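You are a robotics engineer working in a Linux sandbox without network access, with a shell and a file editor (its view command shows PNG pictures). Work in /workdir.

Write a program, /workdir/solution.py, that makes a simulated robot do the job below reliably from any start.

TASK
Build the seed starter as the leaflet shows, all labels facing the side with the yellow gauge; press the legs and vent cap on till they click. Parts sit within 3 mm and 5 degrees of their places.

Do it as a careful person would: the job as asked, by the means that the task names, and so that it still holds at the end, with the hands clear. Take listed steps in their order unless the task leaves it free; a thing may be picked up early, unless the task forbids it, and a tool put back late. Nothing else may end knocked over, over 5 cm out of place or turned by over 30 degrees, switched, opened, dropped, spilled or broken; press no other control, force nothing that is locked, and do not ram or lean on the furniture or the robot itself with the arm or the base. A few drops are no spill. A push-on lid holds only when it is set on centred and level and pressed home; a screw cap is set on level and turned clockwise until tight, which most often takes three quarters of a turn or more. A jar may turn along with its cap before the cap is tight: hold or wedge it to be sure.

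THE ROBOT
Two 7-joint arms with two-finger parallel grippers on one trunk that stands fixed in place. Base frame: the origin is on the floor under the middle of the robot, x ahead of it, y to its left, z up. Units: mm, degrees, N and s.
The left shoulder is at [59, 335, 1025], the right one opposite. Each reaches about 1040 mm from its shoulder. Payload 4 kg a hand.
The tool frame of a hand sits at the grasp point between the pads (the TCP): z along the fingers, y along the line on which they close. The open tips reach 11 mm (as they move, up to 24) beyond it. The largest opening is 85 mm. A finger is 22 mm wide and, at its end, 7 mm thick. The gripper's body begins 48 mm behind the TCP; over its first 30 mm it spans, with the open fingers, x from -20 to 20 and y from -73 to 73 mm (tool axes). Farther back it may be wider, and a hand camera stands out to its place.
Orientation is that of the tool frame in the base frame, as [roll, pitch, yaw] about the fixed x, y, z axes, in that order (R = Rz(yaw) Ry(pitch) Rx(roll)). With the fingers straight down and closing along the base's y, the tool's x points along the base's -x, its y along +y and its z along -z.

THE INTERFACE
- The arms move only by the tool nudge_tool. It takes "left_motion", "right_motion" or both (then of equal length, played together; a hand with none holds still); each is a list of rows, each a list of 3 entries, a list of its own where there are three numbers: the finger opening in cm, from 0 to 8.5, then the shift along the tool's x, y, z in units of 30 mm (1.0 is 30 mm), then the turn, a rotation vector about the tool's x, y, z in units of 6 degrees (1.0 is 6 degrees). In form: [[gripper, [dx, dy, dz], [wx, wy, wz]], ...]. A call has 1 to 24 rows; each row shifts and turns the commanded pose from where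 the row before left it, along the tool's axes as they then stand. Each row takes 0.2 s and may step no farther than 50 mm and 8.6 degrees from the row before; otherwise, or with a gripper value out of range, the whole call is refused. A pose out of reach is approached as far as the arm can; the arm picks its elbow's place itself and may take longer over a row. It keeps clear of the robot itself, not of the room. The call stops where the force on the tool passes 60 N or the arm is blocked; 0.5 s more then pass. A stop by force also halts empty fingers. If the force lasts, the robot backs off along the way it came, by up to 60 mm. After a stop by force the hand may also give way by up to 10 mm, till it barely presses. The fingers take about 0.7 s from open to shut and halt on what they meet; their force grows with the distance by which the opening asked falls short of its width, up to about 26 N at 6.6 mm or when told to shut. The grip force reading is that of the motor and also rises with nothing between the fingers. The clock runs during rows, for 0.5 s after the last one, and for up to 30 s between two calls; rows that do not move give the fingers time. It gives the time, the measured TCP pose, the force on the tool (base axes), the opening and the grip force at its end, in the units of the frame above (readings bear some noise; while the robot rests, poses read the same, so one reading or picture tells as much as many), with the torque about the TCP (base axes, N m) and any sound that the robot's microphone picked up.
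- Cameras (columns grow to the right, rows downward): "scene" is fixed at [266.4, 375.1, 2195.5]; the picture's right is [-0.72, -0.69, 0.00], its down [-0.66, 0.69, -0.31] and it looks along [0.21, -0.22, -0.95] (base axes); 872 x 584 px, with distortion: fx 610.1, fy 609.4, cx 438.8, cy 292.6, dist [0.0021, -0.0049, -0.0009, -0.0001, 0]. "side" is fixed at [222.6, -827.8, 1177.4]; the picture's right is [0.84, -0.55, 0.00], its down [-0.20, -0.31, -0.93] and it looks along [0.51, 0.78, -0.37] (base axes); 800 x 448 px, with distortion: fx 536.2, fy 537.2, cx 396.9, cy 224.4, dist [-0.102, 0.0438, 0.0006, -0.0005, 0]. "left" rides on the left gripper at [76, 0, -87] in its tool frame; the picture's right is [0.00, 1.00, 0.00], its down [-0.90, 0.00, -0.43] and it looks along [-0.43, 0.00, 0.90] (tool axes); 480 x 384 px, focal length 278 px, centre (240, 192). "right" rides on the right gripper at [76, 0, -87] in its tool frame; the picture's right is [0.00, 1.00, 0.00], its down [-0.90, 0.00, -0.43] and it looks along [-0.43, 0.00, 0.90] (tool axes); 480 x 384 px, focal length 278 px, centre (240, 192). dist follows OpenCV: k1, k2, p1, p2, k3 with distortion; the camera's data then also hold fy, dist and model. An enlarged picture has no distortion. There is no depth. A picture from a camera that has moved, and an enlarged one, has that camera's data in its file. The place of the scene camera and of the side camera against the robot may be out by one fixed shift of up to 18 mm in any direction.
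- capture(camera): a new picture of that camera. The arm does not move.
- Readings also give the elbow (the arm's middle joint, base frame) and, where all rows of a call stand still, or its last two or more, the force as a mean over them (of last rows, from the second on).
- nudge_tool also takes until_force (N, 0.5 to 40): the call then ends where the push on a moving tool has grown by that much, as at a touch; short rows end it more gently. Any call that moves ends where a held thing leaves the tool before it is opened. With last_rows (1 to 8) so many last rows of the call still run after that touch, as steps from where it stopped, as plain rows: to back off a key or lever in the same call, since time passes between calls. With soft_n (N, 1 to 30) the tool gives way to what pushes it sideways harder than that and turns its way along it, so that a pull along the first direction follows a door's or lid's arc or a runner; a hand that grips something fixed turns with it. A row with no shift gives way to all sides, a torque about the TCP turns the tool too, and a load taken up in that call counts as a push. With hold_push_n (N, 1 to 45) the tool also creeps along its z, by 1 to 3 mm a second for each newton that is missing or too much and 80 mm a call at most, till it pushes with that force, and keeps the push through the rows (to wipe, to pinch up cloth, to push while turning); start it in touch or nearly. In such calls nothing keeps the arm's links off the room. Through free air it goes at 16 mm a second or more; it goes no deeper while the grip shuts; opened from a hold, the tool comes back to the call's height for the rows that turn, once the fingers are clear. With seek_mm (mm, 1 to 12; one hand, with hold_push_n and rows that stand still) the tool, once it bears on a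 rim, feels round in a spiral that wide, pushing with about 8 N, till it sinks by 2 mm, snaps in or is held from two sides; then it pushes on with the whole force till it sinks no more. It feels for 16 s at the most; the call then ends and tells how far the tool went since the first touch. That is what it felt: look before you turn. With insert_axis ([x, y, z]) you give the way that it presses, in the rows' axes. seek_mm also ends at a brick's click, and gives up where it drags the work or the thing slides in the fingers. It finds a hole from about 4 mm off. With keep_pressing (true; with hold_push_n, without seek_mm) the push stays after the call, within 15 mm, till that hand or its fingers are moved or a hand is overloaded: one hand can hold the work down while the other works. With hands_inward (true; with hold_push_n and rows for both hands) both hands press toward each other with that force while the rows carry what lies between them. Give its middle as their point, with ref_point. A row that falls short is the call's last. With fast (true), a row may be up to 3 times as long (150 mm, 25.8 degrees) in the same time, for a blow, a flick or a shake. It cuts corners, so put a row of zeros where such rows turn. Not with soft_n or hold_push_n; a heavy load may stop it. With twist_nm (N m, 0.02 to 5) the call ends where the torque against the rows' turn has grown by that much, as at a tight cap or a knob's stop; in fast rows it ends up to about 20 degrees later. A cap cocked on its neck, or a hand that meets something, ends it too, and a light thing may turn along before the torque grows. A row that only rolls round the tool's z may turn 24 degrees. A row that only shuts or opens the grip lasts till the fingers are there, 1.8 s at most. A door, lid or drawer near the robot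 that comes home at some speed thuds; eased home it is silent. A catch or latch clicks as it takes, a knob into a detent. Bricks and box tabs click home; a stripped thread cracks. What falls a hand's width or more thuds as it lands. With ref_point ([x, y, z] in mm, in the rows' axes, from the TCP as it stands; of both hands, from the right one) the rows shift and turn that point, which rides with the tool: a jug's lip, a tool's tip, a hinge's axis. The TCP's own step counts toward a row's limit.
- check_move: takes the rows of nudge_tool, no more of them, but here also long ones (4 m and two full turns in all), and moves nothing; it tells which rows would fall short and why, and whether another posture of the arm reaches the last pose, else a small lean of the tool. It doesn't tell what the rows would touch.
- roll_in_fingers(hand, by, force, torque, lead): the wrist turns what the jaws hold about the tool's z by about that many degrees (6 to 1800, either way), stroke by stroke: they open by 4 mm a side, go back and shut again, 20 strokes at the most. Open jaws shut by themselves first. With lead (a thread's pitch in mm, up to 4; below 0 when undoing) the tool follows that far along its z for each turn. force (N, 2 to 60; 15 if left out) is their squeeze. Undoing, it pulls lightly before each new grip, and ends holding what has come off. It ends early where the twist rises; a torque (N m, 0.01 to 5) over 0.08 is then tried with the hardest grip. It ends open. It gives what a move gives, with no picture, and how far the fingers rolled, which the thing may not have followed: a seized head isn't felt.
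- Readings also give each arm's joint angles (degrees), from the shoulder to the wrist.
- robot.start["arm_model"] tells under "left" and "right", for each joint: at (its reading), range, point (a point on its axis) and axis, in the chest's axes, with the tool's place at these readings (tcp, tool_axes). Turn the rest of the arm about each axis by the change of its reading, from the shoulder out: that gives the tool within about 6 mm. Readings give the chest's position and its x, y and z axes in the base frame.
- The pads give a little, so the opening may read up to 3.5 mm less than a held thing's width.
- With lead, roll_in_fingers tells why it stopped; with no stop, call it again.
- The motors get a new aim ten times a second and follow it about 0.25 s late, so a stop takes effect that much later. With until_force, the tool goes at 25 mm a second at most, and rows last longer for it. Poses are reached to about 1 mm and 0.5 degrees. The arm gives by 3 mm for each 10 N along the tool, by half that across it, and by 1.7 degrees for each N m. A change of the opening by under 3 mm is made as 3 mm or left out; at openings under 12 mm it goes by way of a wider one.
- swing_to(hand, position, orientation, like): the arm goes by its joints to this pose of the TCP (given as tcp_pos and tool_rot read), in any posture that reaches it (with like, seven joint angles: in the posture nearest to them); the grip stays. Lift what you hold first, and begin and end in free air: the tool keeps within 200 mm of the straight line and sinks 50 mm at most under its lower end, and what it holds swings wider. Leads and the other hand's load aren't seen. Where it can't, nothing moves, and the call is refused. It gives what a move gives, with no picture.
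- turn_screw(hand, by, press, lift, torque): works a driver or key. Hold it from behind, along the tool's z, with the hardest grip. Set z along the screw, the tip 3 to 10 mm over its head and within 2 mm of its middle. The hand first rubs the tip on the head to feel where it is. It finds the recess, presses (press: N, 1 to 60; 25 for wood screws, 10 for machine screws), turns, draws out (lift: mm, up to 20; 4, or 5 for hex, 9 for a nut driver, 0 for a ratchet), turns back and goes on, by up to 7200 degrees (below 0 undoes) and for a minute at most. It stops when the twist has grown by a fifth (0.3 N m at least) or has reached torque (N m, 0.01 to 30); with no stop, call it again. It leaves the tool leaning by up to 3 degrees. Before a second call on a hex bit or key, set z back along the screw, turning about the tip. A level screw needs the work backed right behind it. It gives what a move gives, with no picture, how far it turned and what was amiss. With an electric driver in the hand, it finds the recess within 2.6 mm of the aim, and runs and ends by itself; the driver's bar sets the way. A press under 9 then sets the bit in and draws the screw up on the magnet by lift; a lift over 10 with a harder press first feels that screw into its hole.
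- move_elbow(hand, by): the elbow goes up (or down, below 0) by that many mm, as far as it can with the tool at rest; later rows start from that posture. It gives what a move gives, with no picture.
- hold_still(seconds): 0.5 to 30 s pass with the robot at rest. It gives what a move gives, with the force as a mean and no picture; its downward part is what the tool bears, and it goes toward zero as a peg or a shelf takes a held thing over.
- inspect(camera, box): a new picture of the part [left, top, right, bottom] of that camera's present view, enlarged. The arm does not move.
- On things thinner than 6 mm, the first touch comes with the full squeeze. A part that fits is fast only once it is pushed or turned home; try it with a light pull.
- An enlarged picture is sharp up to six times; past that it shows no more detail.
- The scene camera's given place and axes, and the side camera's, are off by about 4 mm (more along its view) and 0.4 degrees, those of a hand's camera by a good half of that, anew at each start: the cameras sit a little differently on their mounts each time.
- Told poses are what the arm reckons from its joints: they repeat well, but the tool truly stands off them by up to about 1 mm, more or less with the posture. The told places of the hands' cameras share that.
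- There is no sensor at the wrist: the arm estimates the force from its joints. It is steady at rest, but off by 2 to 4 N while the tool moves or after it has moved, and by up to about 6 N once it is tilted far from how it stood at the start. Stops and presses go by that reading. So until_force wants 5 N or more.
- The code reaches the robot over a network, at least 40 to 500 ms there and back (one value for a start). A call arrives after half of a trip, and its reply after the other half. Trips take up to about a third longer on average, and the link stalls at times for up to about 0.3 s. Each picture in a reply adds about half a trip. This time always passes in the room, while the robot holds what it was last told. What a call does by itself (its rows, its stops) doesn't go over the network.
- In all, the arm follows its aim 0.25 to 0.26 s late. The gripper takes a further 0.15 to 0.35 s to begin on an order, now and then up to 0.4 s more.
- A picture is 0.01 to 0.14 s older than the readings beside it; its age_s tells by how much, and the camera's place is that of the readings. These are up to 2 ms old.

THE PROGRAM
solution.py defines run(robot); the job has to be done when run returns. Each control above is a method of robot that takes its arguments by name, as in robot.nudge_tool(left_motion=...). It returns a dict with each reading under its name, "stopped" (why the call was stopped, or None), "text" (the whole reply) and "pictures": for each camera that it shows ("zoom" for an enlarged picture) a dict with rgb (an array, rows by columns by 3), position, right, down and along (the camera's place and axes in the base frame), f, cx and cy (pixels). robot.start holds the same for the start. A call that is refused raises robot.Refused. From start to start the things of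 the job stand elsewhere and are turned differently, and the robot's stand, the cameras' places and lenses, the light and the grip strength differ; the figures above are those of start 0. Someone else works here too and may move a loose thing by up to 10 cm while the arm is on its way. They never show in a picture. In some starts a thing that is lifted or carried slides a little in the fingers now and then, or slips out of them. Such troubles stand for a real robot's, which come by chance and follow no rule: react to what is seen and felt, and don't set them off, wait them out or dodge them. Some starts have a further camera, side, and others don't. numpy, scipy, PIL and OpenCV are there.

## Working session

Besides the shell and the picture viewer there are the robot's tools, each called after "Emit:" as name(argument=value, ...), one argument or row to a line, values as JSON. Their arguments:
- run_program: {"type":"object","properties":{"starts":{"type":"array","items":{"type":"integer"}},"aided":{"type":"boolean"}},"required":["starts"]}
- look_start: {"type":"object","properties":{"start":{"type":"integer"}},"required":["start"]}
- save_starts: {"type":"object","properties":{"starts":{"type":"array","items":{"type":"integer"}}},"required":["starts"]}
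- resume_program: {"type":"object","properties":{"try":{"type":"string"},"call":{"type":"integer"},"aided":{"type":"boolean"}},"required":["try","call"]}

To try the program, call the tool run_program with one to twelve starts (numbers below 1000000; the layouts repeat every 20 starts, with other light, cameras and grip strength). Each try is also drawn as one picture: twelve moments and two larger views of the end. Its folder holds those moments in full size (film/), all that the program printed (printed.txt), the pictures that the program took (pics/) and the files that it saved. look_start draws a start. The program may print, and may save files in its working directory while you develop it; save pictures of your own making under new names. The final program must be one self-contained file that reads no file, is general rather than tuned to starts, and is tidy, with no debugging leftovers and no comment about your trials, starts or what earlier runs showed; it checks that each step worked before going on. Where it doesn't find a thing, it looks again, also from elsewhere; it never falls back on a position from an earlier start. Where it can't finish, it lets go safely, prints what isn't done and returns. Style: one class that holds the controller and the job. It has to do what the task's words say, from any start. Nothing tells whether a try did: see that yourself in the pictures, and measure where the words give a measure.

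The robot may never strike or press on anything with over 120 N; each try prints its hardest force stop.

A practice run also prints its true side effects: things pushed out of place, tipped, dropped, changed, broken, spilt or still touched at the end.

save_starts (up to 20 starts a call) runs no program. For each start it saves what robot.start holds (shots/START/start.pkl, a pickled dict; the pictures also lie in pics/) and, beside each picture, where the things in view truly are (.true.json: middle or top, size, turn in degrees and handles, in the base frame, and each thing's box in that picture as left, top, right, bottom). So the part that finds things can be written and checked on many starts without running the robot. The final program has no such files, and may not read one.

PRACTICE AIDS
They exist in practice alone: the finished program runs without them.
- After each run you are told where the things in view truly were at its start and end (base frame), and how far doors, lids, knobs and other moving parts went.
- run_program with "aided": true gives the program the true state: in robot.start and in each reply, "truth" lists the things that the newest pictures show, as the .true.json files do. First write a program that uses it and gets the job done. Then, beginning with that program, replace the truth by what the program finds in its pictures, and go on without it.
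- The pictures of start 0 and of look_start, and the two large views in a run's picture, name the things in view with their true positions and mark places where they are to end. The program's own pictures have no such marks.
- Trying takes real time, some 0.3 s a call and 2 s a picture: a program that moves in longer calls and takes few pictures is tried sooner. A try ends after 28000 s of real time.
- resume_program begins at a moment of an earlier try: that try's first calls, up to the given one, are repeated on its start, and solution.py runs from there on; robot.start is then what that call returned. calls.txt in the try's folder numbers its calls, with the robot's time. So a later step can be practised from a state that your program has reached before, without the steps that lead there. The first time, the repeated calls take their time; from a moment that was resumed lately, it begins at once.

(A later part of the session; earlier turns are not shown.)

Emit:
run_program(
  starts=[0,1,2,3,4,5,6,7,8,9],
)

```text
start 0: the program ran to its end; ended at 44 s after 16 calls; force stops 0; side effects: none; picture: runs/007_start0/film.png
truly, at the start (base frame, mm): pot deck middle [852.0, -336.0, 758.0], turned -76.0 degrees; sown pot middle [555.0, 393.0, 770.0], turned -118.0 degrees; sown pot middle [624.0, 282.0, 770.0], turned -137.0 degrees; sown pot middle [557.0, 174.0, 770.0], turned 71.0 degrees; sown pot middle [609.0, 546.0, 770.0], turned 13.0 degrees; sown pot middle [882.0, 163.0, 770.0], turned -60.0 degrees; sown pot middle [553.0, 16.0, 770.0], turned -151.0 degrees; red pot label middle [635.0, -314.0, 786.0], turned -94.0 degrees; yellow pot label middle [644.0, -200.0, 786.0], turned -94.0 degrees; blue pot label middle [638.0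, -276.0, 786.0], turned -94.0 degrees; red pot label middle [641.0, -238.0, 786.0], turned -94.0 degrees; yellow pot label middle [632.0, -352.0, 786.0], turned -94.0 degrees; blue pot label middle [630.0, -390.0, 786.0], turned -94.0 degrees; humidity dome middle [911.0, 409.0, 794.0], turned 16.0 degrees; deck leg middle [694.0, -224.0, 748.0], turned 94.0 degrees; deck leg middle [557.0, -69.0, 748.0], turned 34.0 degrees
truly, at the end (base frame, mm): pot deck middle [852.0, -336.0, 758.0], turned -76.0 degrees; sown pot middle [555.0, 393.0, 770.0], turned -118.0 degrees; sown pot middle [624.0, 282.0, 770.0], turned -137.0 degrees; sown pot middle [557.0, 174.0, 770.0], turned 71.0 degrees; sown pot middle [609.0, 546.0, 770.0], turned 13.0 degrees; sown pot middle [882.0, 163.0, 770.0], turned -60.0 degrees; sown pot middle [553.0, 16.0, 770.0], turned -151.0 degrees; red pot label middle [635.0, -314.0, 786.0], turned -94.0 degrees; yellow pot label middle [644.0, -200.0, 786.0], turned -94.0 degrees; blue pot label middle [638.0, -276.0, 786.0], turned -94.0 degrees; red pot label middle [641.0, -238.0, 786.0], turned -94.0 degrees; yellow pot label middle [632.0, -352.0, 786.0], turned -94.0 degrees; blue pot label middle [630.0, -390.0, 786.0], turned -94.0 degrees; humidity dome middle [911.0, 409.0, 794.0], turned 16.0 degrees; deck leg middle [694.0, -224.0, 748.0], turned 94.0 degrees; deck leg middle [557.0, -69.0, 748.0], turned 34.0 degrees

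start 1: the program ran to its end; ended at 38 s after 16 calls; force stops 0; side effects: none; picture: runs/007_start1/film.png
truly, at the start (base frame, mm): pot deck middle [735.0, -441.0, 760.0], turned 91.0 degrees; sown pot middle [475.0, 158.0, 770.0], turned 88.0 degrees; sown pot middle [582.0, 444.0, 770.0], turned 90.0 degrees; sown pot middle [569.0, 203.0, 770.0], turned -1.0 degrees; sown pot middle [462.0, 319.0, 770.0], turned -11.0 degrees; sown pot middle [543.0, 315.0, 770.0], turned -102.0 degrees; sown pot middle [775.0, 68.0, 770.0], turned 97.0 degrees; red pot label middle [571.0, -405.0, 786.0], turned -96.0 degrees; yellow pot label middle [583.0, -292.0, 786.0], turned -96.0 degrees; blue pot label middle [575.0, -367.0, 786.0], turned -96.0 degrees; red pot label middle [579.0, -329.0, 786.0], turned -96.0 degrees; yellow pot label middle [567.0, -443.0, 786.0], turned -96.0 degrees; blue pot label middle [563.0, -481.0, 786.0], turned -96.0 degrees; humidity dome middle [801.0, 295.0, 794.0], turned -151.0 degrees; deck leg middle [490.0, -462.0, 748.0], turned -79.0 degrees; deck leg middle [528.0, -230.0, 748.0], turned -22.0 degrees
truly, at the end (base frame, mm): pot deck middle [735.0, -441.0, 760.0], turned 91.0 degrees; sown pot middle [475.0, 158.0, 770.0], turned 88.0 degrees; sown pot middle [582.0, 444.0, 770.0], turned 90.0 degrees; sown pot middle [569.0, 203.0, 770.0], turned -1.0 degrees; sown pot middle [462.0, 319.0, 770.0], turned -11.0 degrees; sown pot middle [543.0, 315.0, 770.0], turned -102.0 degrees; sown pot middle [775.0, 68.0, 770.0], turned 97.0 degrees; red pot label middle [571.0, -405.0, 786.0], turned -96.0 degrees; yellow pot label middle [583.0, -292.0, 786.0], turned -96.0 degrees; blue pot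 label middle [575.0, -367.0, 786.0], turned -96.0 degrees; red pot label middle [579.0, -329.0, 786.0], turned -96.0 degrees; yellow pot label middle [567.0, -443.0, 786.0], turned -96.0 degrees; blue pot label middle [563.0, -481.0, 786.0], turned -96.0 degrees; humidity dome middle [801.0, 295.0, 794.0], turned -151.0 degrees; deck leg middle [490.0, -462.0, 748.0], turned -79.0 degrees; deck leg middle [528.0, -230.0, 748.0], turned -22.0 degrees

start 2: the program ran to its end; ended at 40 s after 16 calls; force stops 0; side effects: none; picture: runs/007_start2/film.png
truly, at the start (base frame, mm): pot deck middle [581.0, -190.0, 760.0], turned -88.0 degrees; sown pot middle [337.0, 255.0, 770.0], turned -81.0 degrees; sown pot middle [682.0, 314.0, 770.0], turned 70.0 degrees; sown pot middle [433.0, 470.0, 770.0], turned -47.0 degrees; sown pot middle [482.0, 615.0, 770.0], turned 106.0 degrees; sown pot middle [351.0, 483.0, 770.0], turned -80.0 degrees; sown pot middle [457.0, 345.0, 770.0], turned 72.0 degrees; red pot label middle [444.0, -186.0, 786.0], turned -94.0 degrees; yellow pot label middle [453.0, -72.0, 786.0], turned -94.0 degrees; blue pot label middle [447.0, -148.0, 786.0], turned -94.0 degrees; red pot label middle [450.0, -110.0, 786.0], turned -94.0 degrees; yellow pot label middle [442.0, -223.0, 786.0], turned -94.0 degrees; blue pot label middle [439.0, -261.0, 786.0], turned -94.0 degrees; humidity dome middle [669.0, 500.0, 794.0], turned -153.0 degrees; deck leg middle [321.0, -183.0, 748.0], turned 65.0 degrees; deck leg middle [308.0, 81.0, 748.0], turned -107.0 degrees
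truly, at the end (base frame, mm): pot deck middle [581.0, -190.0, 760.0], turned -88.0 degrees; sown pot middle [337.0, 255.0, 770.0], turned -81.0 degrees; sown pot middle [682.0, 314.0, 770.0], turned 70.0 degrees; sown pot middle [433.0, 470.0, 770.0], turned -47.0 degrees; sown pot middle [482.0, 615.0, 770.0], turned 106.0 degrees; sown pot middle [351.0, 483.0, 770.0], turned -80.0 degrees; sown pot middle [457.0, 345.0, 770.0], turned 72.0 degrees; red pot label middle [444.0, -186.0, 786.0], turned -94.0 degrees; yellow pot label middle [453.0, -72.0, 786.0], turned -94.0 degrees; blue pot label middle [447.0, -148.0, 786.0], turned -94.0 degrees; red pot label middle [450.0, -110.0, 786.0], turned -94.0 degrees; yellow pot label middle [442.0, -223.0, 786.0], turned -94.0 degrees; blue pot label middle [439.0, -261.0, 786.0], turned -94.0 degrees; humidity dome middle [669.0, 500.0, 794.0], turned -153.0 degrees; deck leg middle [321.0, -183.0, 748.0], turned 65.0 degrees; deck leg middle [308.0, 81.0, 748.0], turned -107.0 degrees

start 3: the program ran to its end; ended at 38 s after 16 calls; force stops 0; side effects: none; picture: runs/007_start3/film.png
truly, at the start (base frame, mm): pot deck middle [759.0, -267.0, 760.0], turned 79.0 degrees; sown pot middle [576.0, 563.0, 770.0], turned -131.0 degrees; sown pot middle [520.0, 278.0, 770.0], turned 39.0 degrees; sown pot middle [861.0, 199.0, 770.0], turned 106.0 degrees; sown pot middle [673.0, 280.0, 770.0], turned -126.0 degrees; sown pot middle [682.0, 384.0, 770.0], turned -70.0 degrees; sown pot middle [512.0, 365.0, 770.0], turned 67.0 degrees; red pot label middle [596.0, -261.0, 786.0], turned -90.0 degrees; yellow pot label middle [596.0, -147.0, 786.0], turned -90.0 degrees; blue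 pot label middle [596.0, -223.0, 786.0], turned -90.0 degrees; red pot label middle [596.0, -185.0, 786.0], turned -90.0 degrees; yellow pot label middle [596.0, -299.0, 786.0], turned -90.0 degrees; blue pot label middle [596.0, -337.0, 786.0], turned -90.0 degrees; humidity dome middle [871.0, 411.0, 794.0], turned -106.0 degrees; deck leg middle [681.0, -428.0, 748.0], turned -177.0 degrees; deck leg middle [504.0, 28.0, 748.0], turned -108.0 degrees
truly, at the end (base frame, mm): pot deck middle [759.0, -267.0, 760.0], turned 79.0 degrees; sown pot middle [576.0, 563.0, 770.0], turned -131.0 degrees; sown pot middle [520.0, 278.0, 770.0], turned 39.0 degrees; sown pot middle [861.0, 199.0, 770.0], turned 106.0 degrees; sown pot middle [673.0, 280.0, 770.0], turned -126.0 degrees; sown pot middle [682.0, 384.0, 770.0], turned -70.0 degrees; sown pot middle [512.0, 365.0, 770.0], turned 67.0 degrees; red pot label middle [596.0, -261.0, 786.0], turned -90.0 degrees; yellow pot label middle [596.0, -147.0, 786.0], turned -90.0 degrees; blue pot label middle [596.0, -223.0, 786.0], turned -90.0 degrees; red pot label middle [596.0, -185.0, 786.0], turned -90.0 degrees; yellow pot label middle [596.0, -299.0, 786.0], turned -90.0 degrees; blue pot label middle [596.0, -337.0, 786.0], turned -90.0 degrees; humidity dome middle [871.0, 411.0, 794.0], turned -106.0 degrees; deck leg middle [681.0, -428.0, 748.0], turned -177.0 degrees; deck leg middle [504.0, 28.0, 748.0], turned -108.0 degrees

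start 4: the program ran to its end; ended at 38 s after 16 calls; force stops 0; side effects: none; picture: runs/007_start4/film.png
truly, at the start (base frame, mm): pot deck middle [703.0, -221.0, 760.0], turned 103.0 degrees; sown pot middle [448.0, 363.0, 770.0], turned -171.0 degrees; sown pot middle [588.0, 356.0, 770.0], turned -9.0 degrees; sown pot middle [457.0, 89.0, 770.0], turned 2.0 degrees; sown pot middle [471.0, 527.0, 770.0], turned -15.0 degrees; sown pot middle [492.0, 450.0, 770.0], turned -170.0 degrees; sown pot middle [599.0, 667.0, 770.0], turned -3.0 degrees; red pot label middle [527.0, -227.0, 786.0], turned -95.0 degrees; yellow pot label middle [536.0, -113.0, 786.0], turned -95.0 degrees; blue pot label middle [530.0, -189.0, 786.0], turned -95.0 degrees; red pot label middle [533.0, -151.0, 786.0], turned -95.0 degrees; yellow pot label middle [524.0, -265.0, 786.0], turned -95.0 degrees; blue pot label middle [521.0, -302.0, 786.0], turned -95.0 degrees; humidity dome middle [717.0, 397.0, 794.0], turned -86.0 degrees; deck leg middle [815.0, -18.0, 748.0], turned -25.0 degrees; deck leg middle [498.0, -381.0, 748.0], turned 95.0 degrees
truly, at the end (base frame, mm): pot deck middle [703.0, -221.0, 760.0], turned 103.0 degrees; sown pot middle [448.0, 363.0, 770.0], turned -171.0 degrees; sown pot middle [588.0, 356.0, 770.0], turned -9.0 degrees; sown pot middle [457.0, 89.0, 770.0], turned 2.0 degrees; sown pot middle [471.0, 527.0, 770.0], turned -15.0 degrees; sown pot middle [492.0, 450.0, 770.0], turned -170.0 degrees; sown pot middle [599.0, 667.0, 770.0], turned -3.0 degrees; red pot label middle [527.0, -227.0, 786.0], turned -95.0 degrees; yellow pot label middle [536.0, -113.0, 786.0], turned -95.0 degrees; blue pot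 label middle [530.0, -189.0, 786.0], turned -95.0 degrees; red pot label middle [533.0, -151.0, 786.0], turned -95.0 degrees; yellow pot label middle [524.0, -265.0, 786.0], turned -95.0 degrees; blue pot label middle [521.0, -302.0, 786.0], turned -95.0 degrees; humidity dome middle [717.0, 397.0, 794.0], turned -86.0 degrees; deck leg middle [815.0, -18.0, 748.0], turned -25.0 degrees; deck leg middle [498.0, -381.0, 748.0], turned 95.0 degrees

start 5: the program ran to its end; ended at 38 s after 16 calls; force stops 0; side effects: none; picture: runs/007_start5/film.png
truly, at the start (base frame, mm): pot deck middle [682.0, -401.0, 759.0], turned -112.0 degrees; sown pot middle [443.0, 415.0, 770.0], turned -162.0 degrees; sown pot middle [420.0, 186.0, 770.0], turned 24.0 degrees; sown pot middle [408.0, 72.0, 770.0], turned 90.0 degrees; sown pot middle [642.0, 489.0, 770.0], turned 11.0 degrees; sown pot middle [415.0, 282.0, 770.0], turned -64.0 degrees; sown pot middle [509.0, 211.0, 770.0], turned -55.0 degrees; red pot label middle [477.0, -317.0, 786.0], turned -88.0 degrees; yellow pot label middle [473.0, -203.0, 786.0], turned -88.0 degrees; blue pot label middle [476.0, -279.0, 786.0], turned -88.0 degrees; red pot label middle [474.0, -241.0, 786.0], turned -88.0 degrees; yellow pot label middle [479.0, -355.0, 786.0], turned -88.0 degrees; blue pot label middle [480.0, -393.0, 786.0], turned -88.0 degrees; humidity dome middle [645.0, 282.0, 794.0], turned -90.0 degrees; deck leg middle [453.0, -527.0, 748.0], turned -44.0 degrees; deck leg middle [389.0, -213.0, 748.0], turned 19.0 degrees
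truly, at the end (base frame, mm): pot deck middle [682.0, -401.0, 759.0], turned -112.0 degrees; sown pot middle [443.0, 415.0, 770.0], turned -162.0 degrees; sown pot middle [420.0, 186.0, 770.0], turned 24.0 degrees; sown pot middle [408.0, 72.0, 770.0], turned 90.0 degrees; sown pot middle [642.0, 489.0, 770.0], turned 11.0 degrees; sown pot middle [415.0, 282.0, 770.0], turned -64.0 degrees; sown pot middle [509.0, 211.0, 770.0], turned -55.0 degrees; red pot label middle [477.0, -317.0, 786.0], turned -88.0 degrees; yellow pot label middle [473.0, -203.0, 786.0], turned -88.0 degrees; blue pot label middle [476.0, -279.0, 786.0], turned -88.0 degrees; red pot label middle [474.0, -241.0, 786.0], turned -88.0 degrees; yellow pot label middle [479.0, -355.0, 786.0], turned -88.0 degrees; blue pot label middle [480.0, -393.0, 786.0], turned -88.0 degrees; humidity dome middle [645.0, 282.0, 794.0], turned -90.0 degrees; deck leg middle [453.0, -527.0, 748.0], turned -44.0 degrees; deck leg middle [389.0, -213.0, 748.0], turned 19.0 degrees

start 6: the program ran to its end; ended at 34 s after 16 calls; force stops 0; side effects: none; picture: runs/007_start6/film.png
truly, at the start (base frame, mm): pot deck middle [692.0, -242.0, 760.0], turned -90.0 degrees; sown pot middle [482.0, 594.0, 770.0], turned 158.0 degrees; sown pot middle [449.0, 463.0, 770.0], turned 79.0 degrees; sown pot middle [437.0, 282.0, 770.0], turned -25.0 degrees; sown pot middle [523.0, 316.0, 770.0], turned -46.0 degrees; sown pot middle [558.0, 470.0, 770.0], turned 107.0 degrees; sown pot middle [451.0, 184.0, 770.0], turned 145.0 degrees; red pot label middle [546.0, -217.0, 786.0], turned -90.0 degrees; yellow pot label middle [546.0, -103.0, 786.0], turned -90.0 degrees; blue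 pot label middle [546.0, -179.0, 786.0], turned -90.0 degrees; red pot label middle [546.0, -141.0, 786.0], turned -90.0 degrees; yellow pot label middle [546.0, -255.0, 786.0], turned -90.0 degrees; blue pot label middle [547.0, -293.0, 786.0], turned -90.0 degrees; humidity dome middle [762.0, 440.0, 794.0], turned -59.0 degrees; deck leg middle [684.0, -442.0, 748.0], turned 122.0 degrees; deck leg middle [427.0, -152.0, 748.0], turned -98.0 degrees
truly, at the end (base frame, mm): pot deck middle [692.0, -242.0, 760.0], turned -90.0 degrees; sown pot middle [482.0, 594.0, 770.0], turned 158.0 degrees; sown pot middle [449.0, 463.0, 770.0], turned 79.0 degrees; sown pot middle [437.0, 282.0, 770.0], turned -25.0 degrees; sown pot middle [523.0, 316.0, 770.0], turned -46.0 degrees; sown pot middle [558.0, 470.0, 770.0], turned 107.0 degrees; sown pot middle [451.0, 184.0, 770.0], turned 145.0 degrees; red pot label middle [546.0, -217.0, 786.0], turned -90.0 degrees; yellow pot label middle [546.0, -103.0, 786.0], turned -90.0 degrees; blue pot label middle [546.0, -179.0, 786.0], turned -90.0 degrees; red pot label middle [546.0, -141.0, 786.0], turned -90.0 degrees; yellow pot label middle [546.0, -255.0, 786.0], turned -90.0 degrees; blue pot label middle [547.0, -293.0, 786.0], turned -90.0 degrees; humidity dome middle [762.0, 440.0, 794.0], turned -59.0 degrees; deck leg middle [684.0, -442.0, 748.0], turned 122.0 degrees; deck leg middle [427.0, -152.0, 748.0], turned -98.0 degrees

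start 7: the program ran to its end; ended at 37 s after 16 calls; force stops 0; side effects: none; picture: runs/007_start7/film.png
truly, at the start (base frame, mm): pot deck middle [727.0, -307.0, 759.0], turned -92.0 degrees; sown pot middle [444.0, 375.0, 770.0], turned 144.0 degrees; sown pot middle [492.0, 279.0, 770.0], turned -110.0 degrees; sown pot middle [655.0, 270.0, 770.0], turned -82.0 degrees; sown pot middle [539.0, 408.0, 770.0], turned 139.0 degrees; sown pot middle [487.0, 599.0, 770.0], turned -23.0 degrees; sown pot middle [778.0, 186.0, 770.0], turned 109.0 degrees; red pot label middle [575.0, -251.0, 786.0], turned -84.0 degrees; yellow pot label middle [563.0, -138.0, 786.0], turned -84.0 degrees; blue pot label middle [571.0, -214.0, 786.0], turned -84.0 degrees; red pot label middle [567.0, -176.0, 786.0], turned -84.0 degrees; yellow pot label middle [579.0, -289.0, 786.0], turned -84.0 degrees; blue pot label middle [582.0, -327.0, 786.0], turned -84.0 degrees; humidity dome middle [673.0, 491.0, 794.0], turned -86.0 degrees; deck leg middle [457.0, 145.0, 748.0], turned 72.0 degrees; deck leg middle [457.0, 65.0, 748.0], turned 46.0 degrees
truly, at the end (base frame, mm): pot deck middle [727.0, -307.0, 759.0], turned -92.0 degrees; sown pot middle [444.0, 375.0, 770.0], turned 144.0 degrees; sown pot middle [492.0, 279.0, 770.0], turned -110.0 degrees; sown pot middle [655.0, 270.0, 770.0], turned -82.0 degrees; sown pot middle [539.0, 408.0, 770.0], turned 139.0 degrees; sown pot middle [487.0, 599.0, 770.0], turned -23.0 degrees; sown pot middle [778.0, 186.0, 770.0], turned 109.0 degrees; red pot label middle [575.0, -251.0, 786.0], turned -84.0 degrees; yellow pot label middle [563.0, -138.0, 786.0], turned -84.0 degrees; blue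 pot label middle [571.0, -214.0, 786.0], turned -84.0 degrees; red pot label middle [567.0, -176.0, 786.0], turned -84.0 degrees; yellow pot label middle [579.0, -289.0, 786.0], turned -84.0 degrees; blue pot label middle [582.0, -327.0, 786.0], turned -84.0 degrees; humidity dome middle [673.0, 491.0, 794.0], turned -86.0 degrees; deck leg middle [457.0, 145.0, 748.0], turned 72.0 degrees; deck leg middle [457.0, 65.0, 748.0], turned 46.0 degrees

start 8: the program ran to its end; ended at 42 s after 16 calls; force stops 0; side effects: none; picture: runs/007_start8/film.png
truly, at the start (base frame, mm): pot deck middle [721.0, -329.0, 759.0], turned 104.0 degrees; sown pot middle [430.0, 541.0, 770.0], turned -156.0 degrees; sown pot middle [644.0, 277.0, 770.0], turned -155.0 degrees; sown pot middle [471.0, 280.0, 770.0], turned 167.0 degrees; sown pot middle [733.0, 294.0, 770.0], turned -32.0 degrees; sown pot middle [452.0, 409.0, 770.0], turned -12.0 degrees; sown pot middle [737.0, 162.0, 770.0], turned 72.0 degrees; red pot label middle [496.0, -261.0, 786.0], turned -90.0 degrees; yellow pot label middle [496.0, -147.0, 786.0], turned -90.0 degrees; blue pot label middle [496.0, -223.0, 786.0], turned -90.0 degrees; red pot label middle [496.0, -185.0, 786.0], turned -90.0 degrees; yellow pot label middle [496.0, -299.0, 786.0], turned -90.0 degrees; blue pot label middle [496.0, -337.0, 786.0], turned -90.0 degrees; humidity dome middle [614.0, 497.0, 794.0], turned -106.0 degrees; deck leg middle [408.0, 123.0, 748.0], turned 164.0 degrees; deck leg middle [538.0, -278.0, 748.0], turned 56.0 degrees
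truly, at the end (base frame, mm): pot deck middle [721.0, -329.0, 759.0], turned 104.0 degrees; sown pot middle [430.0, 541.0, 770.0], turned -156.0 degrees; sown pot middle [644.0, 277.0, 770.0], turned -155.0 degrees; sown pot middle [471.0, 280.0, 770.0], turned 167.0 degrees; sown pot middle [733.0, 294.0, 770.0], turned -32.0 degrees; sown pot middle [452.0, 409.0, 770.0], turned -12.0 degrees; sown pot middle [737.0, 162.0, 770.0], turned 72.0 degrees; red pot label middle [496.0, -261.0, 786.0], turned -90.0 degrees; yellow pot label middle [496.0, -147.0, 786.0], turned -90.0 degrees; blue pot label middle [496.0, -223.0, 786.0], turned -90.0 degrees; red pot label middle [496.0, -185.0, 786.0], turned -90.0 degrees; yellow pot label middle [496.0, -299.0, 786.0], turned -90.0 degrees; blue pot label middle [496.0, -337.0, 786.0], turned -90.0 degrees; humidity dome middle [614.0, 497.0, 794.0], turned -106.0 degrees; deck leg middle [408.0, 123.0, 748.0], turned 164.0 degrees; deck leg middle [538.0, -278.0, 748.0], turned 56.0 degrees

start 9: the program ran to its end; ended at 36 s after 16 calls; force stops 0; side effects: none; picture: runs/007_start9/film.png
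truly, at the start (base frame, mm): pot deck middle [630.0, -303.0, 760.0], turned -99.0 degrees; sown pot middle [537.0, 517.0, 770.0], turned -154.0 degrees; sown pot middle [356.0, 191.0, 770.0], turned 49.0 degrees; sown pot middle [477.0, 227.0, 770.0], turned 79.0 degrees; sown pot middle [419.0, 419.0, 770.0], turned 130.0 degrees; sown pot middle [375.0, 542.0, 770.0], turned -34.0 degrees; sown pot middle [453.0, 309.0, 770.0], turned 100.0 degrees; red pot label middle [445.0, -316.0, 786.0], turned -97.0 degrees; yellow pot label middle [459.0, -203.0, 786.0], turned -97.0 degrees; blue pot label middle [450.0, -279.0, 786.0], turned -97.0 degrees; red pot label middle [455.0, -241.0, 786.0], turned -97.0 degrees; yellow pot label middle [440.0, -354.0, 786.0], turned -97.0 degrees; blue pot label middle [435.0, -392.0, 786.0], turned -97.0 degrees; humidity dome middle [773.0, 373.0, 794.0], turned 40.0 degrees; deck leg middle [344.0, -4.0, 748.0], turned 135.0 degrees; deck leg middle [696.0, -112.0, 748.0], turned -57.0 degrees
truly, at the end (base frame, mm): pot deck middle [630.0, -303.0, 760.0], turned -99.0 degrees; sown pot middle [537.0, 517.0, 770.0], turned -154.0 degrees; sown pot middle [356.0, 191.0, 770.0], turned 49.0 degrees; sown pot middle [477.0, 227.0, 770.0], turned 79.0 degrees; sown pot middle [419.0, 419.0, 770.0], turned 130.0 degrees; sown pot middle [375.0, 542.0, 770.0], turned -34.0 degrees; sown pot middle [453.0, 309.0, 770.0], turned 100.0 degrees; red pot label middle [445.0, -316.0, 786.0], turned -97.0 degrees; yellow pot label middle [459.0, -203.0, 786.0], turned -97.0 degrees; blue pot label middle [450.0, -279.0, 786.0], turned -97.0 degrees; red pot label middle [455.0, -241.0, 786.0], turned -97.0 degrees; yellow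 pot label middle [440.0, -354.0, 786.0], turned -97.0 degrees; blue pot label middle [435.0, -392.0, 786.0], turned -97.0 degrees; humidity dome middle [773.0, 373.0, 794.0], turned 40.0 degrees; deck leg middle [344.0, -4.0, 748.0], turned 135.0 degrees; deck leg middle [696.0, -112.0, 748.0], turned -57.0 degrees
```

Emit:
run_program(
  starts=[10,11,12,13,14,15,16,17,18,19],
)

```text
start 10: the program ran to its end; ended at 39 s after 16 calls; force stops 0; side effects: none; picture: runs/008_start10/film.png
truly, at the start (base frame, mm): pot deck middle [751.0, -347.0, 756.0], turned -25.0 degrees; sown pot middle [410.0, 427.0, 770.0], turned -72.0 degrees; sown pot middle [547.0, 345.0, 770.0], turned -137.0 degrees; sown pot middle [396.0, 81.0, 770.0], turned 173.0 degrees; sown pot middle [526.0, 496.0, 770.0], turned 57.0 degrees; sown pot middle [421.0, 225.0, 770.0], turned 25.0 degrees; sown pot middle [512.0, 217.0, 770.0], turned -93.0 degrees; red pot label middle [497.0, -357.0, 786.0], turned -88.0 degrees; yellow pot label middle [492.0, -244.0, 786.0], turned -88.0 degrees; blue pot label middle [495.0, -320.0, 786.0], turned -88.0 degrees; red pot label middle [494.0, -282.0, 786.0], turned -88.0 degrees; yellow pot label middle [498.0, -395.0, 786.0], turned -88.0 degrees; blue pot label middle [500.0, -433.0, 786.0], turned -88.0 degrees; humidity dome middle [731.0, 382.0, 794.0], turned -171.0 degrees; deck leg middle [403.0, 9.0, 748.0], turned -75.0 degrees; deck leg middle [475.0, -163.0, 748.0], turned -145.0 degrees
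truly, at the end (base frame, mm): pot deck middle [751.0, -347.0, 756.0], turned -25.0 degrees; sown pot middle [410.0, 427.0, 770.0], turned -72.0 degrees; sown pot middle [547.0, 345.0, 770.0], turned -137.0 degrees; sown pot middle [396.0, 81.0, 770.0], turned 173.0 degrees; sown pot middle [526.0, 496.0, 770.0], turned 57.0 degrees; sown pot middle [421.0, 225.0, 770.0], turned 25.0 degrees; sown pot middle [512.0, 217.0, 770.0], turned -93.0 degrees; red pot label middle [497.0, -357.0, 786.0], turned -88.0 degrees; yellow pot label middle [492.0, -244.0, 786.0], turned -88.0 degrees; blue pot label middle [495.0, -320.0, 786.0], turned -88.0 degrees; red pot label middle [494.0, -282.0, 786.0], turned -88.0 degrees; yellow pot label middle [498.0, -395.0, 786.0], turned -88.0 degrees; blue pot label middle [500.0, -433.0, 786.0], turned -88.0 degrees; humidity dome middle [731.0, 382.0, 794.0], turned -171.0 degrees; deck leg middle [403.0, 9.0, 748.0], turned -75.0 degrees; deck leg middle [475.0, -163.0, 748.0], turned -145.0 degrees

start 11: the program ran to its end; ended at 41 s after 16 calls; force stops 0; side effects: none; picture: runs/008_start11/film.png
truly, at the start (base frame, mm): pot deck middle [748.0, -326.0, 760.0], turned 44.0 degrees; sown pot middle [480.0, 583.0, 770.0], turned -84.0 degrees; sown pot middle [543.0, 378.0, 770.0], turned 174.0 degrees; sown pot middle [492.0, 488.0, 770.0], turned -131.0 degrees; sown pot middle [628.0, 552.0, 770.0], turned -99.0 degrees; sown pot middle [475.0, 267.0, 770.0], turned 83.0 degrees; sown pot middle [546.0, 283.0, 770.0], turned -85.0 degrees; red pot label middle [546.0, -261.0, 786.0], turned -90.0 degrees; yellow pot label middle [546.0, -147.0, 786.0], turned -90.0 degrees;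 blue pot label middle [546.0, -223.0, 786.0], turned -90.0 degrees; red pot label middle [546.0, -185.0, 786.0], turned -90.0 degrees; yellow pot label middle [546.0, -299.0, 786.0], turned -90.0 degrees; blue pot label middle [546.0, -337.0, 786.0], turned -90.0 degrees; humidity dome middle [712.0, 367.0, 794.0], turned -80.0 degrees; deck leg middle [451.0, -339.0, 748.0], turned 110.0 degrees; deck leg middle [494.0, -338.0, 748.0], turned -92.0 degrees
truly, at the end (base frame, mm): pot deck middle [748.0, -326.0, 760.0], turned 44.0 degrees; sown pot middle [480.0, 583.0, 770.0], turned -84.0 degrees; sown pot middle [543.0, 378.0, 770.0], turned 174.0 degrees; sown pot middle [492.0, 488.0, 770.0], turned -131.0 degrees; sown pot middle [628.0, 552.0, 770.0], turned -99.0 degrees; sown pot middle [475.0, 267.0, 770.0], turned 83.0 degrees; sown pot middle [546.0, 283.0, 770.0], turned -85.0 degrees; red pot label middle [546.0, -261.0, 786.0], turned -90.0 degrees; yellow pot label middle [546.0, -147.0, 786.0], turned -90.0 degrees; blue pot label middle [546.0, -223.0, 786.0], turned -90.0 degrees; red pot label middle [546.0, -185.0, 786.0], turned -90.0 degrees; yellow pot label middle [546.0, -299.0, 786.0], turned -90.0 degrees; blue pot label middle [546.0, -337.0, 786.0], turned -90.0 degrees; humidity dome middle [712.0, 367.0, 794.0], turned -80.0 degrees; deck leg middle [451.0, -339.0, 748.0], turned 110.0 degrees; deck leg middle [494.0, -338.0, 748.0], turned -92.0 degrees

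start 12: the program ran to its end; ended at 37 s after 16 calls; force stops 0; side effects: none; picture: runs/008_start12/film.png
truly, at the start (base frame, mm): pot deck middle [862.0, -175.0, 760.0], turned -86.0 degrees; sown pot middle [556.0, 519.0, 770.0], turned 129.0 degrees; sown pot middle [555.0, 432.0, 770.0], turned -82.0 degrees; sown pot middle [562.0, 300.0, 770.0], turned -28.0 degrees; sown pot middle [642.0, 532.0, 770.0], turned -110.0 degrees; sown pot middle [644.0, 443.0, 770.0], turned -55.0 degrees; sown pot middle [658.0, 352.0, 770.0], turned -84.0 degrees; red pot label middle [642.0, -169.0, 786.0], turned -98.0 degrees; yellow pot label middle [657.0, -56.0, 786.0], turned -98.0 degrees; blue pot label middle [647.0, -132.0, 786.0], turned -98.0 degrees; red pot label middle [652.0, -94.0, 786.0], turned -98.0 degrees; yellow pot label middle [636.0, -207.0, 786.0], turned -98.0 degrees; blue pot label middle [631.0, -245.0, 786.0], turned -98.0 degrees; humidity dome middle [784.0, 476.0, 794.0], turned -91.0 degrees; deck leg middle [733.0, -388.0, 748.0], turned -19.0 degrees; deck leg middle [542.0, -61.0, 748.0], turned -40.0 degrees
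truly, at the end (base frame, mm): pot deck middle [862.0, -175.0, 760.0], turned -86.0 degrees; sown pot middle [556.0, 519.0, 770.0], turned 129.0 degrees; sown pot middle [555.0, 432.0, 770.0], turned -82.0 degrees; sown pot middle [562.0, 300.0, 770.0], turned -28.0 degrees; sown pot middle [642.0, 532.0, 770.0], turned -110.0 degrees; sown pot middle [644.0, 443.0, 770.0], turned -55.0 degrees; sown pot middle [658.0, 352.0, 770.0], turned -84.0 degrees; red pot label middle [642.0, -169.0, 786.0], turned -98.0 degrees; yellow pot label middle [657.0, -56.0, 786.0], turned -98.0 degrees; blue pot label middle [647.0, -132.0, 786.0], turned -98.0 degrees; red pot label middle [652.0, -94.0, 786.0], turned -98.0 degrees; yellow pot label middle [636.0, -207.0, 786.0], turned -98.0 degrees; blue pot label middle [631.0, -245.0, 786.0], turned -98.0 degrees; humidity dome middle [784.0, 476.0, 794.0], turned -91.0 degrees; deck leg middle [733.0, -388.0, 748.0], turned -19.0 degrees; deck leg middle [542.0, -61.0, 748.0], turned -40.0 degrees

start 13: the program ran to its end; ended at 38 s after 16 calls; force stops 0; side effects: none; picture: runs/008_start13/film.png
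truly, at the start (base frame, mm): pot deck middle [872.0, -328.0, 760.0], turned -41.0 degrees; sown pot middle [633.0, 467.0, 770.0], turned 4.0 degrees; sown pot middle [547.0, 368.0, 770.0], turned -91.0 degrees; sown pot middle [646.0, 281.0, 770.0], turned 19.0 degrees; sown pot middle [772.0, 292.0, 770.0], turned -167.0 degrees; sown pot middle [561.0, 558.0, 770.0], turned 42.0 degrees; sown pot middle [563.0, 149.0, 770.0], turned -63.0 degrees; red pot label middle [644.0, -274.0, 786.0], turned -89.0 degrees; yellow pot label middle [642.0, -160.0, 786.0], turned -89.0 degrees; blue pot label middle [643.0, -236.0, 786.0], turned -89.0 degrees; red pot label middle [642.0, -198.0, 786.0], turned -89.0 degrees; yellow pot label middle [645.0, -312.0, 786.0], turned -89.0 degrees; blue pot label middle [646.0, -350.0, 786.0], turned -89.0 degrees; humidity dome middle [837.0, 462.0, 794.0], turned 91.0 degrees; deck leg middle [544.0, -90.0, 748.0], turned 118.0 degrees; deck leg middle [544.0, 59.0, 748.0], turned -159.0 degrees
truly, at the end (base frame, mm): pot deck middle [872.0, -328.0, 760.0], turned -41.0 degrees; sown pot middle [633.0, 467.0, 770.0], turned 4.0 degrees; sown pot middle [547.0, 368.0, 770.0], turned -91.0 degrees; sown pot middle [646.0, 281.0, 770.0], turned 19.0 degrees; sown pot middle [772.0, 292.0, 770.0], turned -167.0 degrees; sown pot middle [561.0, 558.0, 770.0], turned 42.0 degrees; sown pot middle [563.0, 149.0, 770.0], turned -63.0 degrees; red pot label middle [644.0, -274.0, 786.0], turned -89.0 degrees; yellow pot label middle [642.0, -160.0, 786.0], turned -89.0 degrees; blue pot label middle [643.0, -236.0, 786.0], turned -89.0 degrees; red pot label middle [642.0, -198.0, 786.0], turned -89.0 degrees; yellow pot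 label middle [645.0, -312.0, 786.0], turned -89.0 degrees; blue pot label middle [646.0, -350.0, 786.0], turned -89.0 degrees; humidity dome middle [837.0, 462.0, 794.0], turned 91.0 degrees; deck leg middle [544.0, -90.0, 748.0], turned 118.0 degrees; deck leg middle [544.0, 59.0, 748.0], turned -159.0 degrees

start 14: the program ran to its end; ended at 38 s after 16 calls; force stops 0; side effects: none; picture: runs/008_start14/film.png
truly, at the start (base frame, mm): pot deck middle [773.0, -480.0, 760.0], turned -77.0 degrees; sown pot middle [580.0, 378.0, 770.0], turned 83.0 degrees; sown pot middle [497.0, 33.0, 770.0], turned 42.0 degrees; sown pot middle [520.0, 132.0, 770.0], turned -179.0 degrees; sown pot middle [598.0, 126.0, 770.0], turned -162.0 degrees; sown pot middle [559.0, 218.0, 770.0], turned -110.0 degrees; sown pot middle [833.0, 66.0, 770.0], turned -125.0 degrees; red pot label middle [603.0, -438.0, 786.0], turned -93.0 degrees; yellow pot label middle [610.0, -324.0, 786.0], turned -93.0 degrees; blue pot label middle [605.0, -400.0, 786.0], turned -93.0 degrees; red pot label middle [608.0, -362.0, 786.0], turned -93.0 degrees; yellow pot label middle [601.0, -476.0, 786.0], turned -93.0 degrees; blue pot label middle [599.0, -513.0, 786.0], turned -93.0 degrees; humidity dome middle [779.0, 275.0, 794.0], turned -53.0 degrees; deck leg middle [813.0, -63.0, 748.0], turned -160.0 degrees; deck leg middle [500.0, -236.0, 748.0], turned 4.0 degrees
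truly, at the end (base frame, mm): pot deck middle [773.0, -480.0, 760.0], turned -77.0 degrees; sown pot middle [580.0, 378.0, 770.0], turned 83.0 degrees; sown pot middle [497.0, 33.0, 770.0], turned 42.0 degrees; sown pot middle [520.0, 132.0, 770.0], turned -179.0 degrees; sown pot middle [598.0, 126.0, 770.0], turned -162.0 degrees; sown pot middle [559.0, 218.0, 770.0], turned -110.0 degrees; sown pot middle [833.0, 66.0, 770.0], turned -125.0 degrees; red pot label middle [603.0, -438.0, 786.0], turned -93.0 degrees; yellow pot label middle [610.0, -324.0, 786.0], turned -93.0 degrees; blue pot label middle [605.0, -400.0, 786.0], turned -93.0 degrees; red pot label middle [608.0, -362.0, 786.0], turned -93.0 degrees; yellow pot label middle [601.0, -476.0, 786.0], turned -93.0 degrees; blue pot label middle [599.0, -513.0, 786.0], turned -93.0 degrees; humidity dome middle [779.0, 275.0, 794.0], turned -53.0 degrees; deck leg middle [813.0, -63.0, 748.0], turned -160.0 degrees; deck leg middle [500.0, -236.0, 748.0], turned 4.0 degrees

start 15: the program ran to its end; ended at 41 s after 16 calls; force stops 0; side effects: none; picture: runs/008_start15/film.png
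truly, at the start (base frame, mm): pot deck middle [817.0, -300.0, 759.0], turned 48.0 degrees; sown pot middle [706.0, 454.0, 770.0], turned -96.0 degrees; sown pot middle [557.0, 134.0, 770.0], turned -91.0 degrees; sown pot middle [563.0, 385.0, 770.0], turned -94.0 degrees; sown pot middle [675.0, 549.0, 770.0], turned -38.0 degrees; sown pot middle [686.0, 343.0, 770.0], turned 141.0 degrees; sown pot middle [635.0, 261.0, 770.0], turned -19.0 degrees; red pot label middle [646.0, -261.0, 786.0], turned -90.0 degrees; yellow pot label middle [646.0, -147.0, 786.0], turned -90.0 degrees; blue pot label middle [646.0, -223.0, 786.0], turned -90.0 degrees; red pot label middle [646.0, -185.0, 786.0], turned -90.0 degrees; yellow pot label middle [646.0, -299.0, 786.0], turned -90.0 degrees; blue pot label middle [646.0, -337.0, 786.0], turned -90.0 degrees; humidity dome middle [862.0, 374.0, 794.0], turned -83.0 degrees; deck leg middle [547.0, 23.0, 748.0], turned 61.0 degrees; deck leg middle [899.0, -73.0, 748.0], turned -43.0 degrees
truly, at the end (base frame, mm): pot deck middle [817.0, -300.0, 759.0], turned 48.0 degrees; sown pot middle [706.0, 454.0, 770.0], turned -96.0 degrees; sown pot middle [557.0, 134.0, 770.0], turned -91.0 degrees; sown pot middle [563.0, 385.0, 770.0], turned -94.0 degrees; sown pot middle [675.0, 549.0, 770.0], turned -38.0 degrees; sown pot middle [686.0, 343.0, 770.0], turned 141.0 degrees; sown pot middle [635.0, 261.0, 770.0], turned -19.0 degrees; red pot label middle [646.0, -261.0, 786.0], turned -90.0 degrees; yellow pot label middle [646.0, -147.0, 786.0], turned -90.0 degrees; blue pot label middle [646.0, -223.0, 786.0], turned -90.0 degrees; red pot label middle [646.0, -185.0, 786.0], turned -90.0 degrees; yellow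 pot label middle [646.0, -299.0, 786.0], turned -90.0 degrees; blue pot label middle [646.0, -337.0, 786.0], turned -90.0 degrees; humidity dome middle [862.0, 374.0, 794.0], turned -83.0 degrees; deck leg middle [547.0, 23.0, 748.0], turned 61.0 degrees; deck leg middle [899.0, -73.0, 748.0], turned -43.0 degrees

start 16: the program ran to its end; ended at 39 s after 16 calls; force stops 0; side effects: none; picture: runs/008_start16/film.png
truly, at the start (base frame, mm): pot deck middle [826.0, -340.0, 760.0], turned -81.0 degrees; sown pot middle [657.0, 402.0, 770.0], turned 17.0 degrees; sown pot middle [575.0, 345.0, 770.0], turned 169.0 degrees; sown pot middle [565.0, 257.0, 770.0], turned 136.0 degrees; sown pot middle [642.0, 507.0, 770.0], turned -13.0 degrees; sown pot middle [552.0, 442.0, 770.0], turned -30.0 degrees; sown pot middle [661.0, 280.0, 770.0], turned 106.0 degrees; red pot label middle [650.0, -231.0, 786.0], turned -96.0 degrees; yellow pot label middle [662.0, -118.0, 786.0], turned -96.0 degrees; blue pot label middle [654.0, -193.0, 786.0], turned -96.0 degrees; red pot label middle [658.0, -155.0, 786.0], turned -96.0 degrees; yellow pot label middle [646.0, -269.0, 786.0], turned -96.0 degrees; blue pot label middle [642.0, -306.0, 786.0], turned -96.0 degrees; humidity dome middle [803.0, 419.0, 794.0], turned -90.0 degrees; deck leg middle [554.0, -65.0, 748.0], turned 15.0 degrees; deck leg middle [546.0, -1.0, 748.0], turned 89.0 degrees
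truly, at the end (base frame, mm): pot deck middle [826.0, -340.0, 760.0], turned -81.0 degrees; sown pot middle [657.0, 402.0, 770.0], turned 17.0 degrees; sown pot middle [575.0, 345.0, 770.0], turned 169.0 degrees; sown pot middle [565.0, 257.0, 770.0], turned 136.0 degrees; sown pot middle [642.0, 507.0, 770.0], turned -13.0 degrees; sown pot middle [552.0, 442.0, 770.0], turned -30.0 degrees; sown pot middle [661.0, 280.0, 770.0], turned 106.0 degrees; red pot label middle [650.0, -231.0, 786.0], turned -96.0 degrees; yellow pot label middle [662.0, -118.0, 786.0], turned -96.0 degrees; blue pot label middle [654.0, -193.0, 786.0], turned -96.0 degrees; red pot label middle [658.0, -155.0, 786.0], turned -96.0 degrees; yellow pot label middle [646.0, -269.0, 786.0], turned -96.0 degrees; blue pot label middle [642.0, -306.0, 786.0], turned -96.0 degrees; humidity dome middle [803.0, 419.0, 794.0], turned -90.0 degrees; deck leg middle [554.0, -65.0, 748.0], turned 15.0 degrees; deck leg middle [546.0, -1.0, 748.0], turned 89.0 degrees

start 17: the program ran to its end; ended at 35 s after 16 calls; force stops 0; side effects: none; picture: runs/008_start17/film.png
truly, at the start (base frame, mm): pot deck middle [616.0, -300.0, 760.0], turned -78.0 degrees; sown pot middle [525.0, 521.0, 770.0], turned 95.0 degrees; sown pot middle [419.0, 299.0, 770.0], turned -150.0 degrees; sown pot middle [351.0, 107.0, 770.0], turned 101.0 degrees; sown pot middle [577.0, 239.0, 770.0], turned -80.0 degrees; sown pot middle [409.0, 215.0, 770.0], turned -149.0 degrees; sown pot middle [715.0, 62.0, 770.0], turned 92.0 degrees; red pot label middle [458.0, -321.0, 786.0], turned -84.0 degrees; yellow pot label middle [445.0, -208.0, 786.0], turned -84.0 degrees; blue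 pot label middle [454.0, -284.0, 786.0], turned -84.0 degrees; red pot label middle [449.0, -246.0, 786.0], turned -84.0 degrees; yellow pot label middle [462.0, -359.0, 786.0], turned -84.0 degrees; blue pot label middle [466.0, -397.0, 786.0], turned -84.0 degrees; humidity dome middle [698.0, 428.0, 794.0], turned -173.0 degrees; deck leg middle [366.0, -427.0, 748.0], turned -131.0 degrees; deck leg middle [665.0, -61.0, 748.0], turned 60.0 degrees
truly, at the end (base frame, mm): pot deck middle [616.0, -300.0, 760.0], turned -78.0 degrees; sown pot middle [525.0, 521.0, 770.0], turned 95.0 degrees; sown pot middle [419.0, 299.0, 770.0], turned -150.0 degrees; sown pot middle [351.0, 107.0, 770.0], turned 101.0 degrees; sown pot middle [577.0, 239.0, 770.0], turned -80.0 degrees; sown pot middle [409.0, 215.0, 770.0], turned -149.0 degrees; sown pot middle [715.0, 62.0, 770.0], turned 92.0 degrees; red pot label middle [458.0, -321.0, 786.0], turned -84.0 degrees; yellow pot label middle [445.0, -208.0, 786.0], turned -84.0 degrees; blue pot label middle [454.0, -284.0, 786.0], turned -84.0 degrees; red pot label middle [449.0, -246.0, 786.0], turned -84.0 degrees; yellow pot label middle [462.0, -359.0, 786.0], turned -84.0 degrees; blue pot label middle [466.0, -397.0, 786.0], turned -84.0 degrees; humidity dome middle [698.0, 428.0, 794.0], turned -173.0 degrees; deck leg middle [366.0, -427.0, 748.0], turned -131.0 degrees; deck leg middle [665.0, -61.0, 748.0], turned 60.0 degrees

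start 18: the program ran to its end; ended at 40 s after 16 calls; force stops 0; side effects: none; picture: runs/008_start18/film.png
truly, at the start (base frame, mm): pot deck middle [664.0, -333.0, 760.0], turned -102.0 degrees; sown pot middle [403.0, 539.0, 770.0], turned -72.0 degrees; sown pot middle [404.0, 406.0, 770.0], turned -92.0 degrees; sown pot middle [740.0, 151.0, 770.0], turned -32.0 degrees; sown pot middle [490.0, 487.0, 770.0], turned 104.0 degrees; sown pot middle [506.0, 310.0, 770.0], turned 178.0 degrees; sown pot middle [714.0, 67.0, 770.0], turned 86.0 degrees; red pot label middle [507.0, -314.0, 786.0], turned -87.0 degrees; yellow pot label middle [501.0, -200.0, 786.0], turned -87.0 degrees; blue pot label middle [505.0, -276.0, 786.0], turned -87.0 degrees; red pot label middle [503.0, -238.0, 786.0], turned -87.0 degrees; yellow pot label middle [509.0, -352.0, 786.0], turned -87.0 degrees; blue pot label middle [511.0, -390.0, 786.0], turned -87.0 degrees; humidity dome middle [768.0, 357.0, 794.0], turned -87.0 degrees; deck leg middle [442.0, -249.0, 748.0], turned 5.0 degrees; deck leg middle [373.0, -277.0, 748.0], turned 76.0 degrees
truly, at the end (base frame, mm): pot deck middle [664.0, -333.0, 760.0], turned -102.0 degrees; sown pot middle [403.0, 539.0, 770.0], turned -72.0 degrees; sown pot middle [404.0, 406.0, 770.0], turned -92.0 degrees; sown pot middle [740.0, 151.0, 770.0], turned -32.0 degrees; sown pot middle [490.0, 487.0, 770.0], turned 104.0 degrees; sown pot middle [506.0, 310.0, 770.0], turned 178.0 degrees; sown pot middle [714.0, 67.0, 770.0], turned 86.0 degrees; red pot label middle [507.0, -314.0, 786.0], turned -87.0 degrees; yellow pot label middle [501.0, -200.0, 786.0], turned -87.0 degrees; blue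 pot label middle [505.0, -276.0, 786.0], turned -87.0 degrees; red pot label middle [503.0, -238.0, 786.0], turned -87.0 degrees; yellow pot label middle [509.0, -352.0, 786.0], turned -87.0 degrees; blue pot label middle [511.0, -390.0, 786.0], turned -87.0 degrees; humidity dome middle [768.0, 357.0, 794.0], turned -87.0 degrees; deck leg middle [442.0, -249.0, 748.0], turned 5.0 degrees; deck leg middle [373.0, -277.0, 748.0], turned 76.0 degrees

start 19: the program ran to its end; ended at 43 s after 16 calls; force stops 0; side effects: none; picture: runs/008_start19/film.png
truly, at the start (base frame, mm): pot deck middle [816.0, -246.0, 760.0], turned -97.0 degrees; sown pot middle [624.0, 444.0, 770.0], turned -126.0 degrees; sown pot middle [544.0, 569.0, 770.0], turned -120.0 degrees; sown pot middle [557.0, -25.0, 770.0], turned -157.0 degrees; sown pot middle [669.0, 321.0, 770.0], turned -53.0 degrees; sown pot middle [550.0, 254.0, 770.0], turned 77.0 degrees; sown pot middle [717.0, 587.0, 770.0], turned 13.0 degrees; red pot label middle [672.0, -239.0, 786.0], turned -93.0 degrees; yellow pot label middle [677.0, -125.0, 786.0], turned -93.0 degrees; blue pot label middle [674.0, -201.0, 786.0], turned -93.0 degrees; red pot label middle [676.0, -163.0, 786.0], turned -93.0 degrees; yellow pot label middle [671.0, -277.0, 786.0], turned -93.0 degrees; blue pot label middle [669.0, -315.0, 786.0], turned -93.0 degrees; humidity dome middle [812.0, 371.0, 794.0], turned 88.0 degrees; deck leg middle [742.0, -447.0, 748.0], turned 169.0 degrees; deck leg middle [554.0, -97.0, 748.0], turned -139.0 degrees
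truly, at the end (base frame, mm): pot deck middle [816.0, -246.0, 760.0], turned -97.0 degrees; sown pot middle [624.0, 444.0, 770.0], turned -126.0 degrees; sown pot middle [544.0, 569.0, 770.0], turned -120.0 degrees; sown pot middle [557.0, -25.0, 770.0], turned -157.0 degrees; sown pot middle [669.0, 321.0, 770.0], turned -53.0 degrees; sown pot middle [550.0, 254.0, 770.0], turned 77.0 degrees; sown pot middle [717.0, 587.0, 770.0], turned 13.0 degrees; red pot label middle [672.0, -239.0, 786.0], turned -93.0 degrees; yellow pot label middle [677.0, -125.0, 786.0], turned -93.0 degrees; blue pot label middle [674.0, -201.0, 786.0], turned -93.0 degrees; red pot label middle [676.0, -163.0, 786.0], turned -93.0 degrees; yellow pot label middle [671.0, -277.0, 786.0], turned -93.0 degrees; blue pot label middle [669.0, -315.0, 786.0], turned -93.0 degrees; humidity dome middle [812.0, 371.0, 794.0], turned 88.0 degrees; deck leg middle [742.0, -447.0, 748.0], turned 169.0 degrees; deck leg middle [554.0, -97.0, 748.0], turned -139.0 degrees
```

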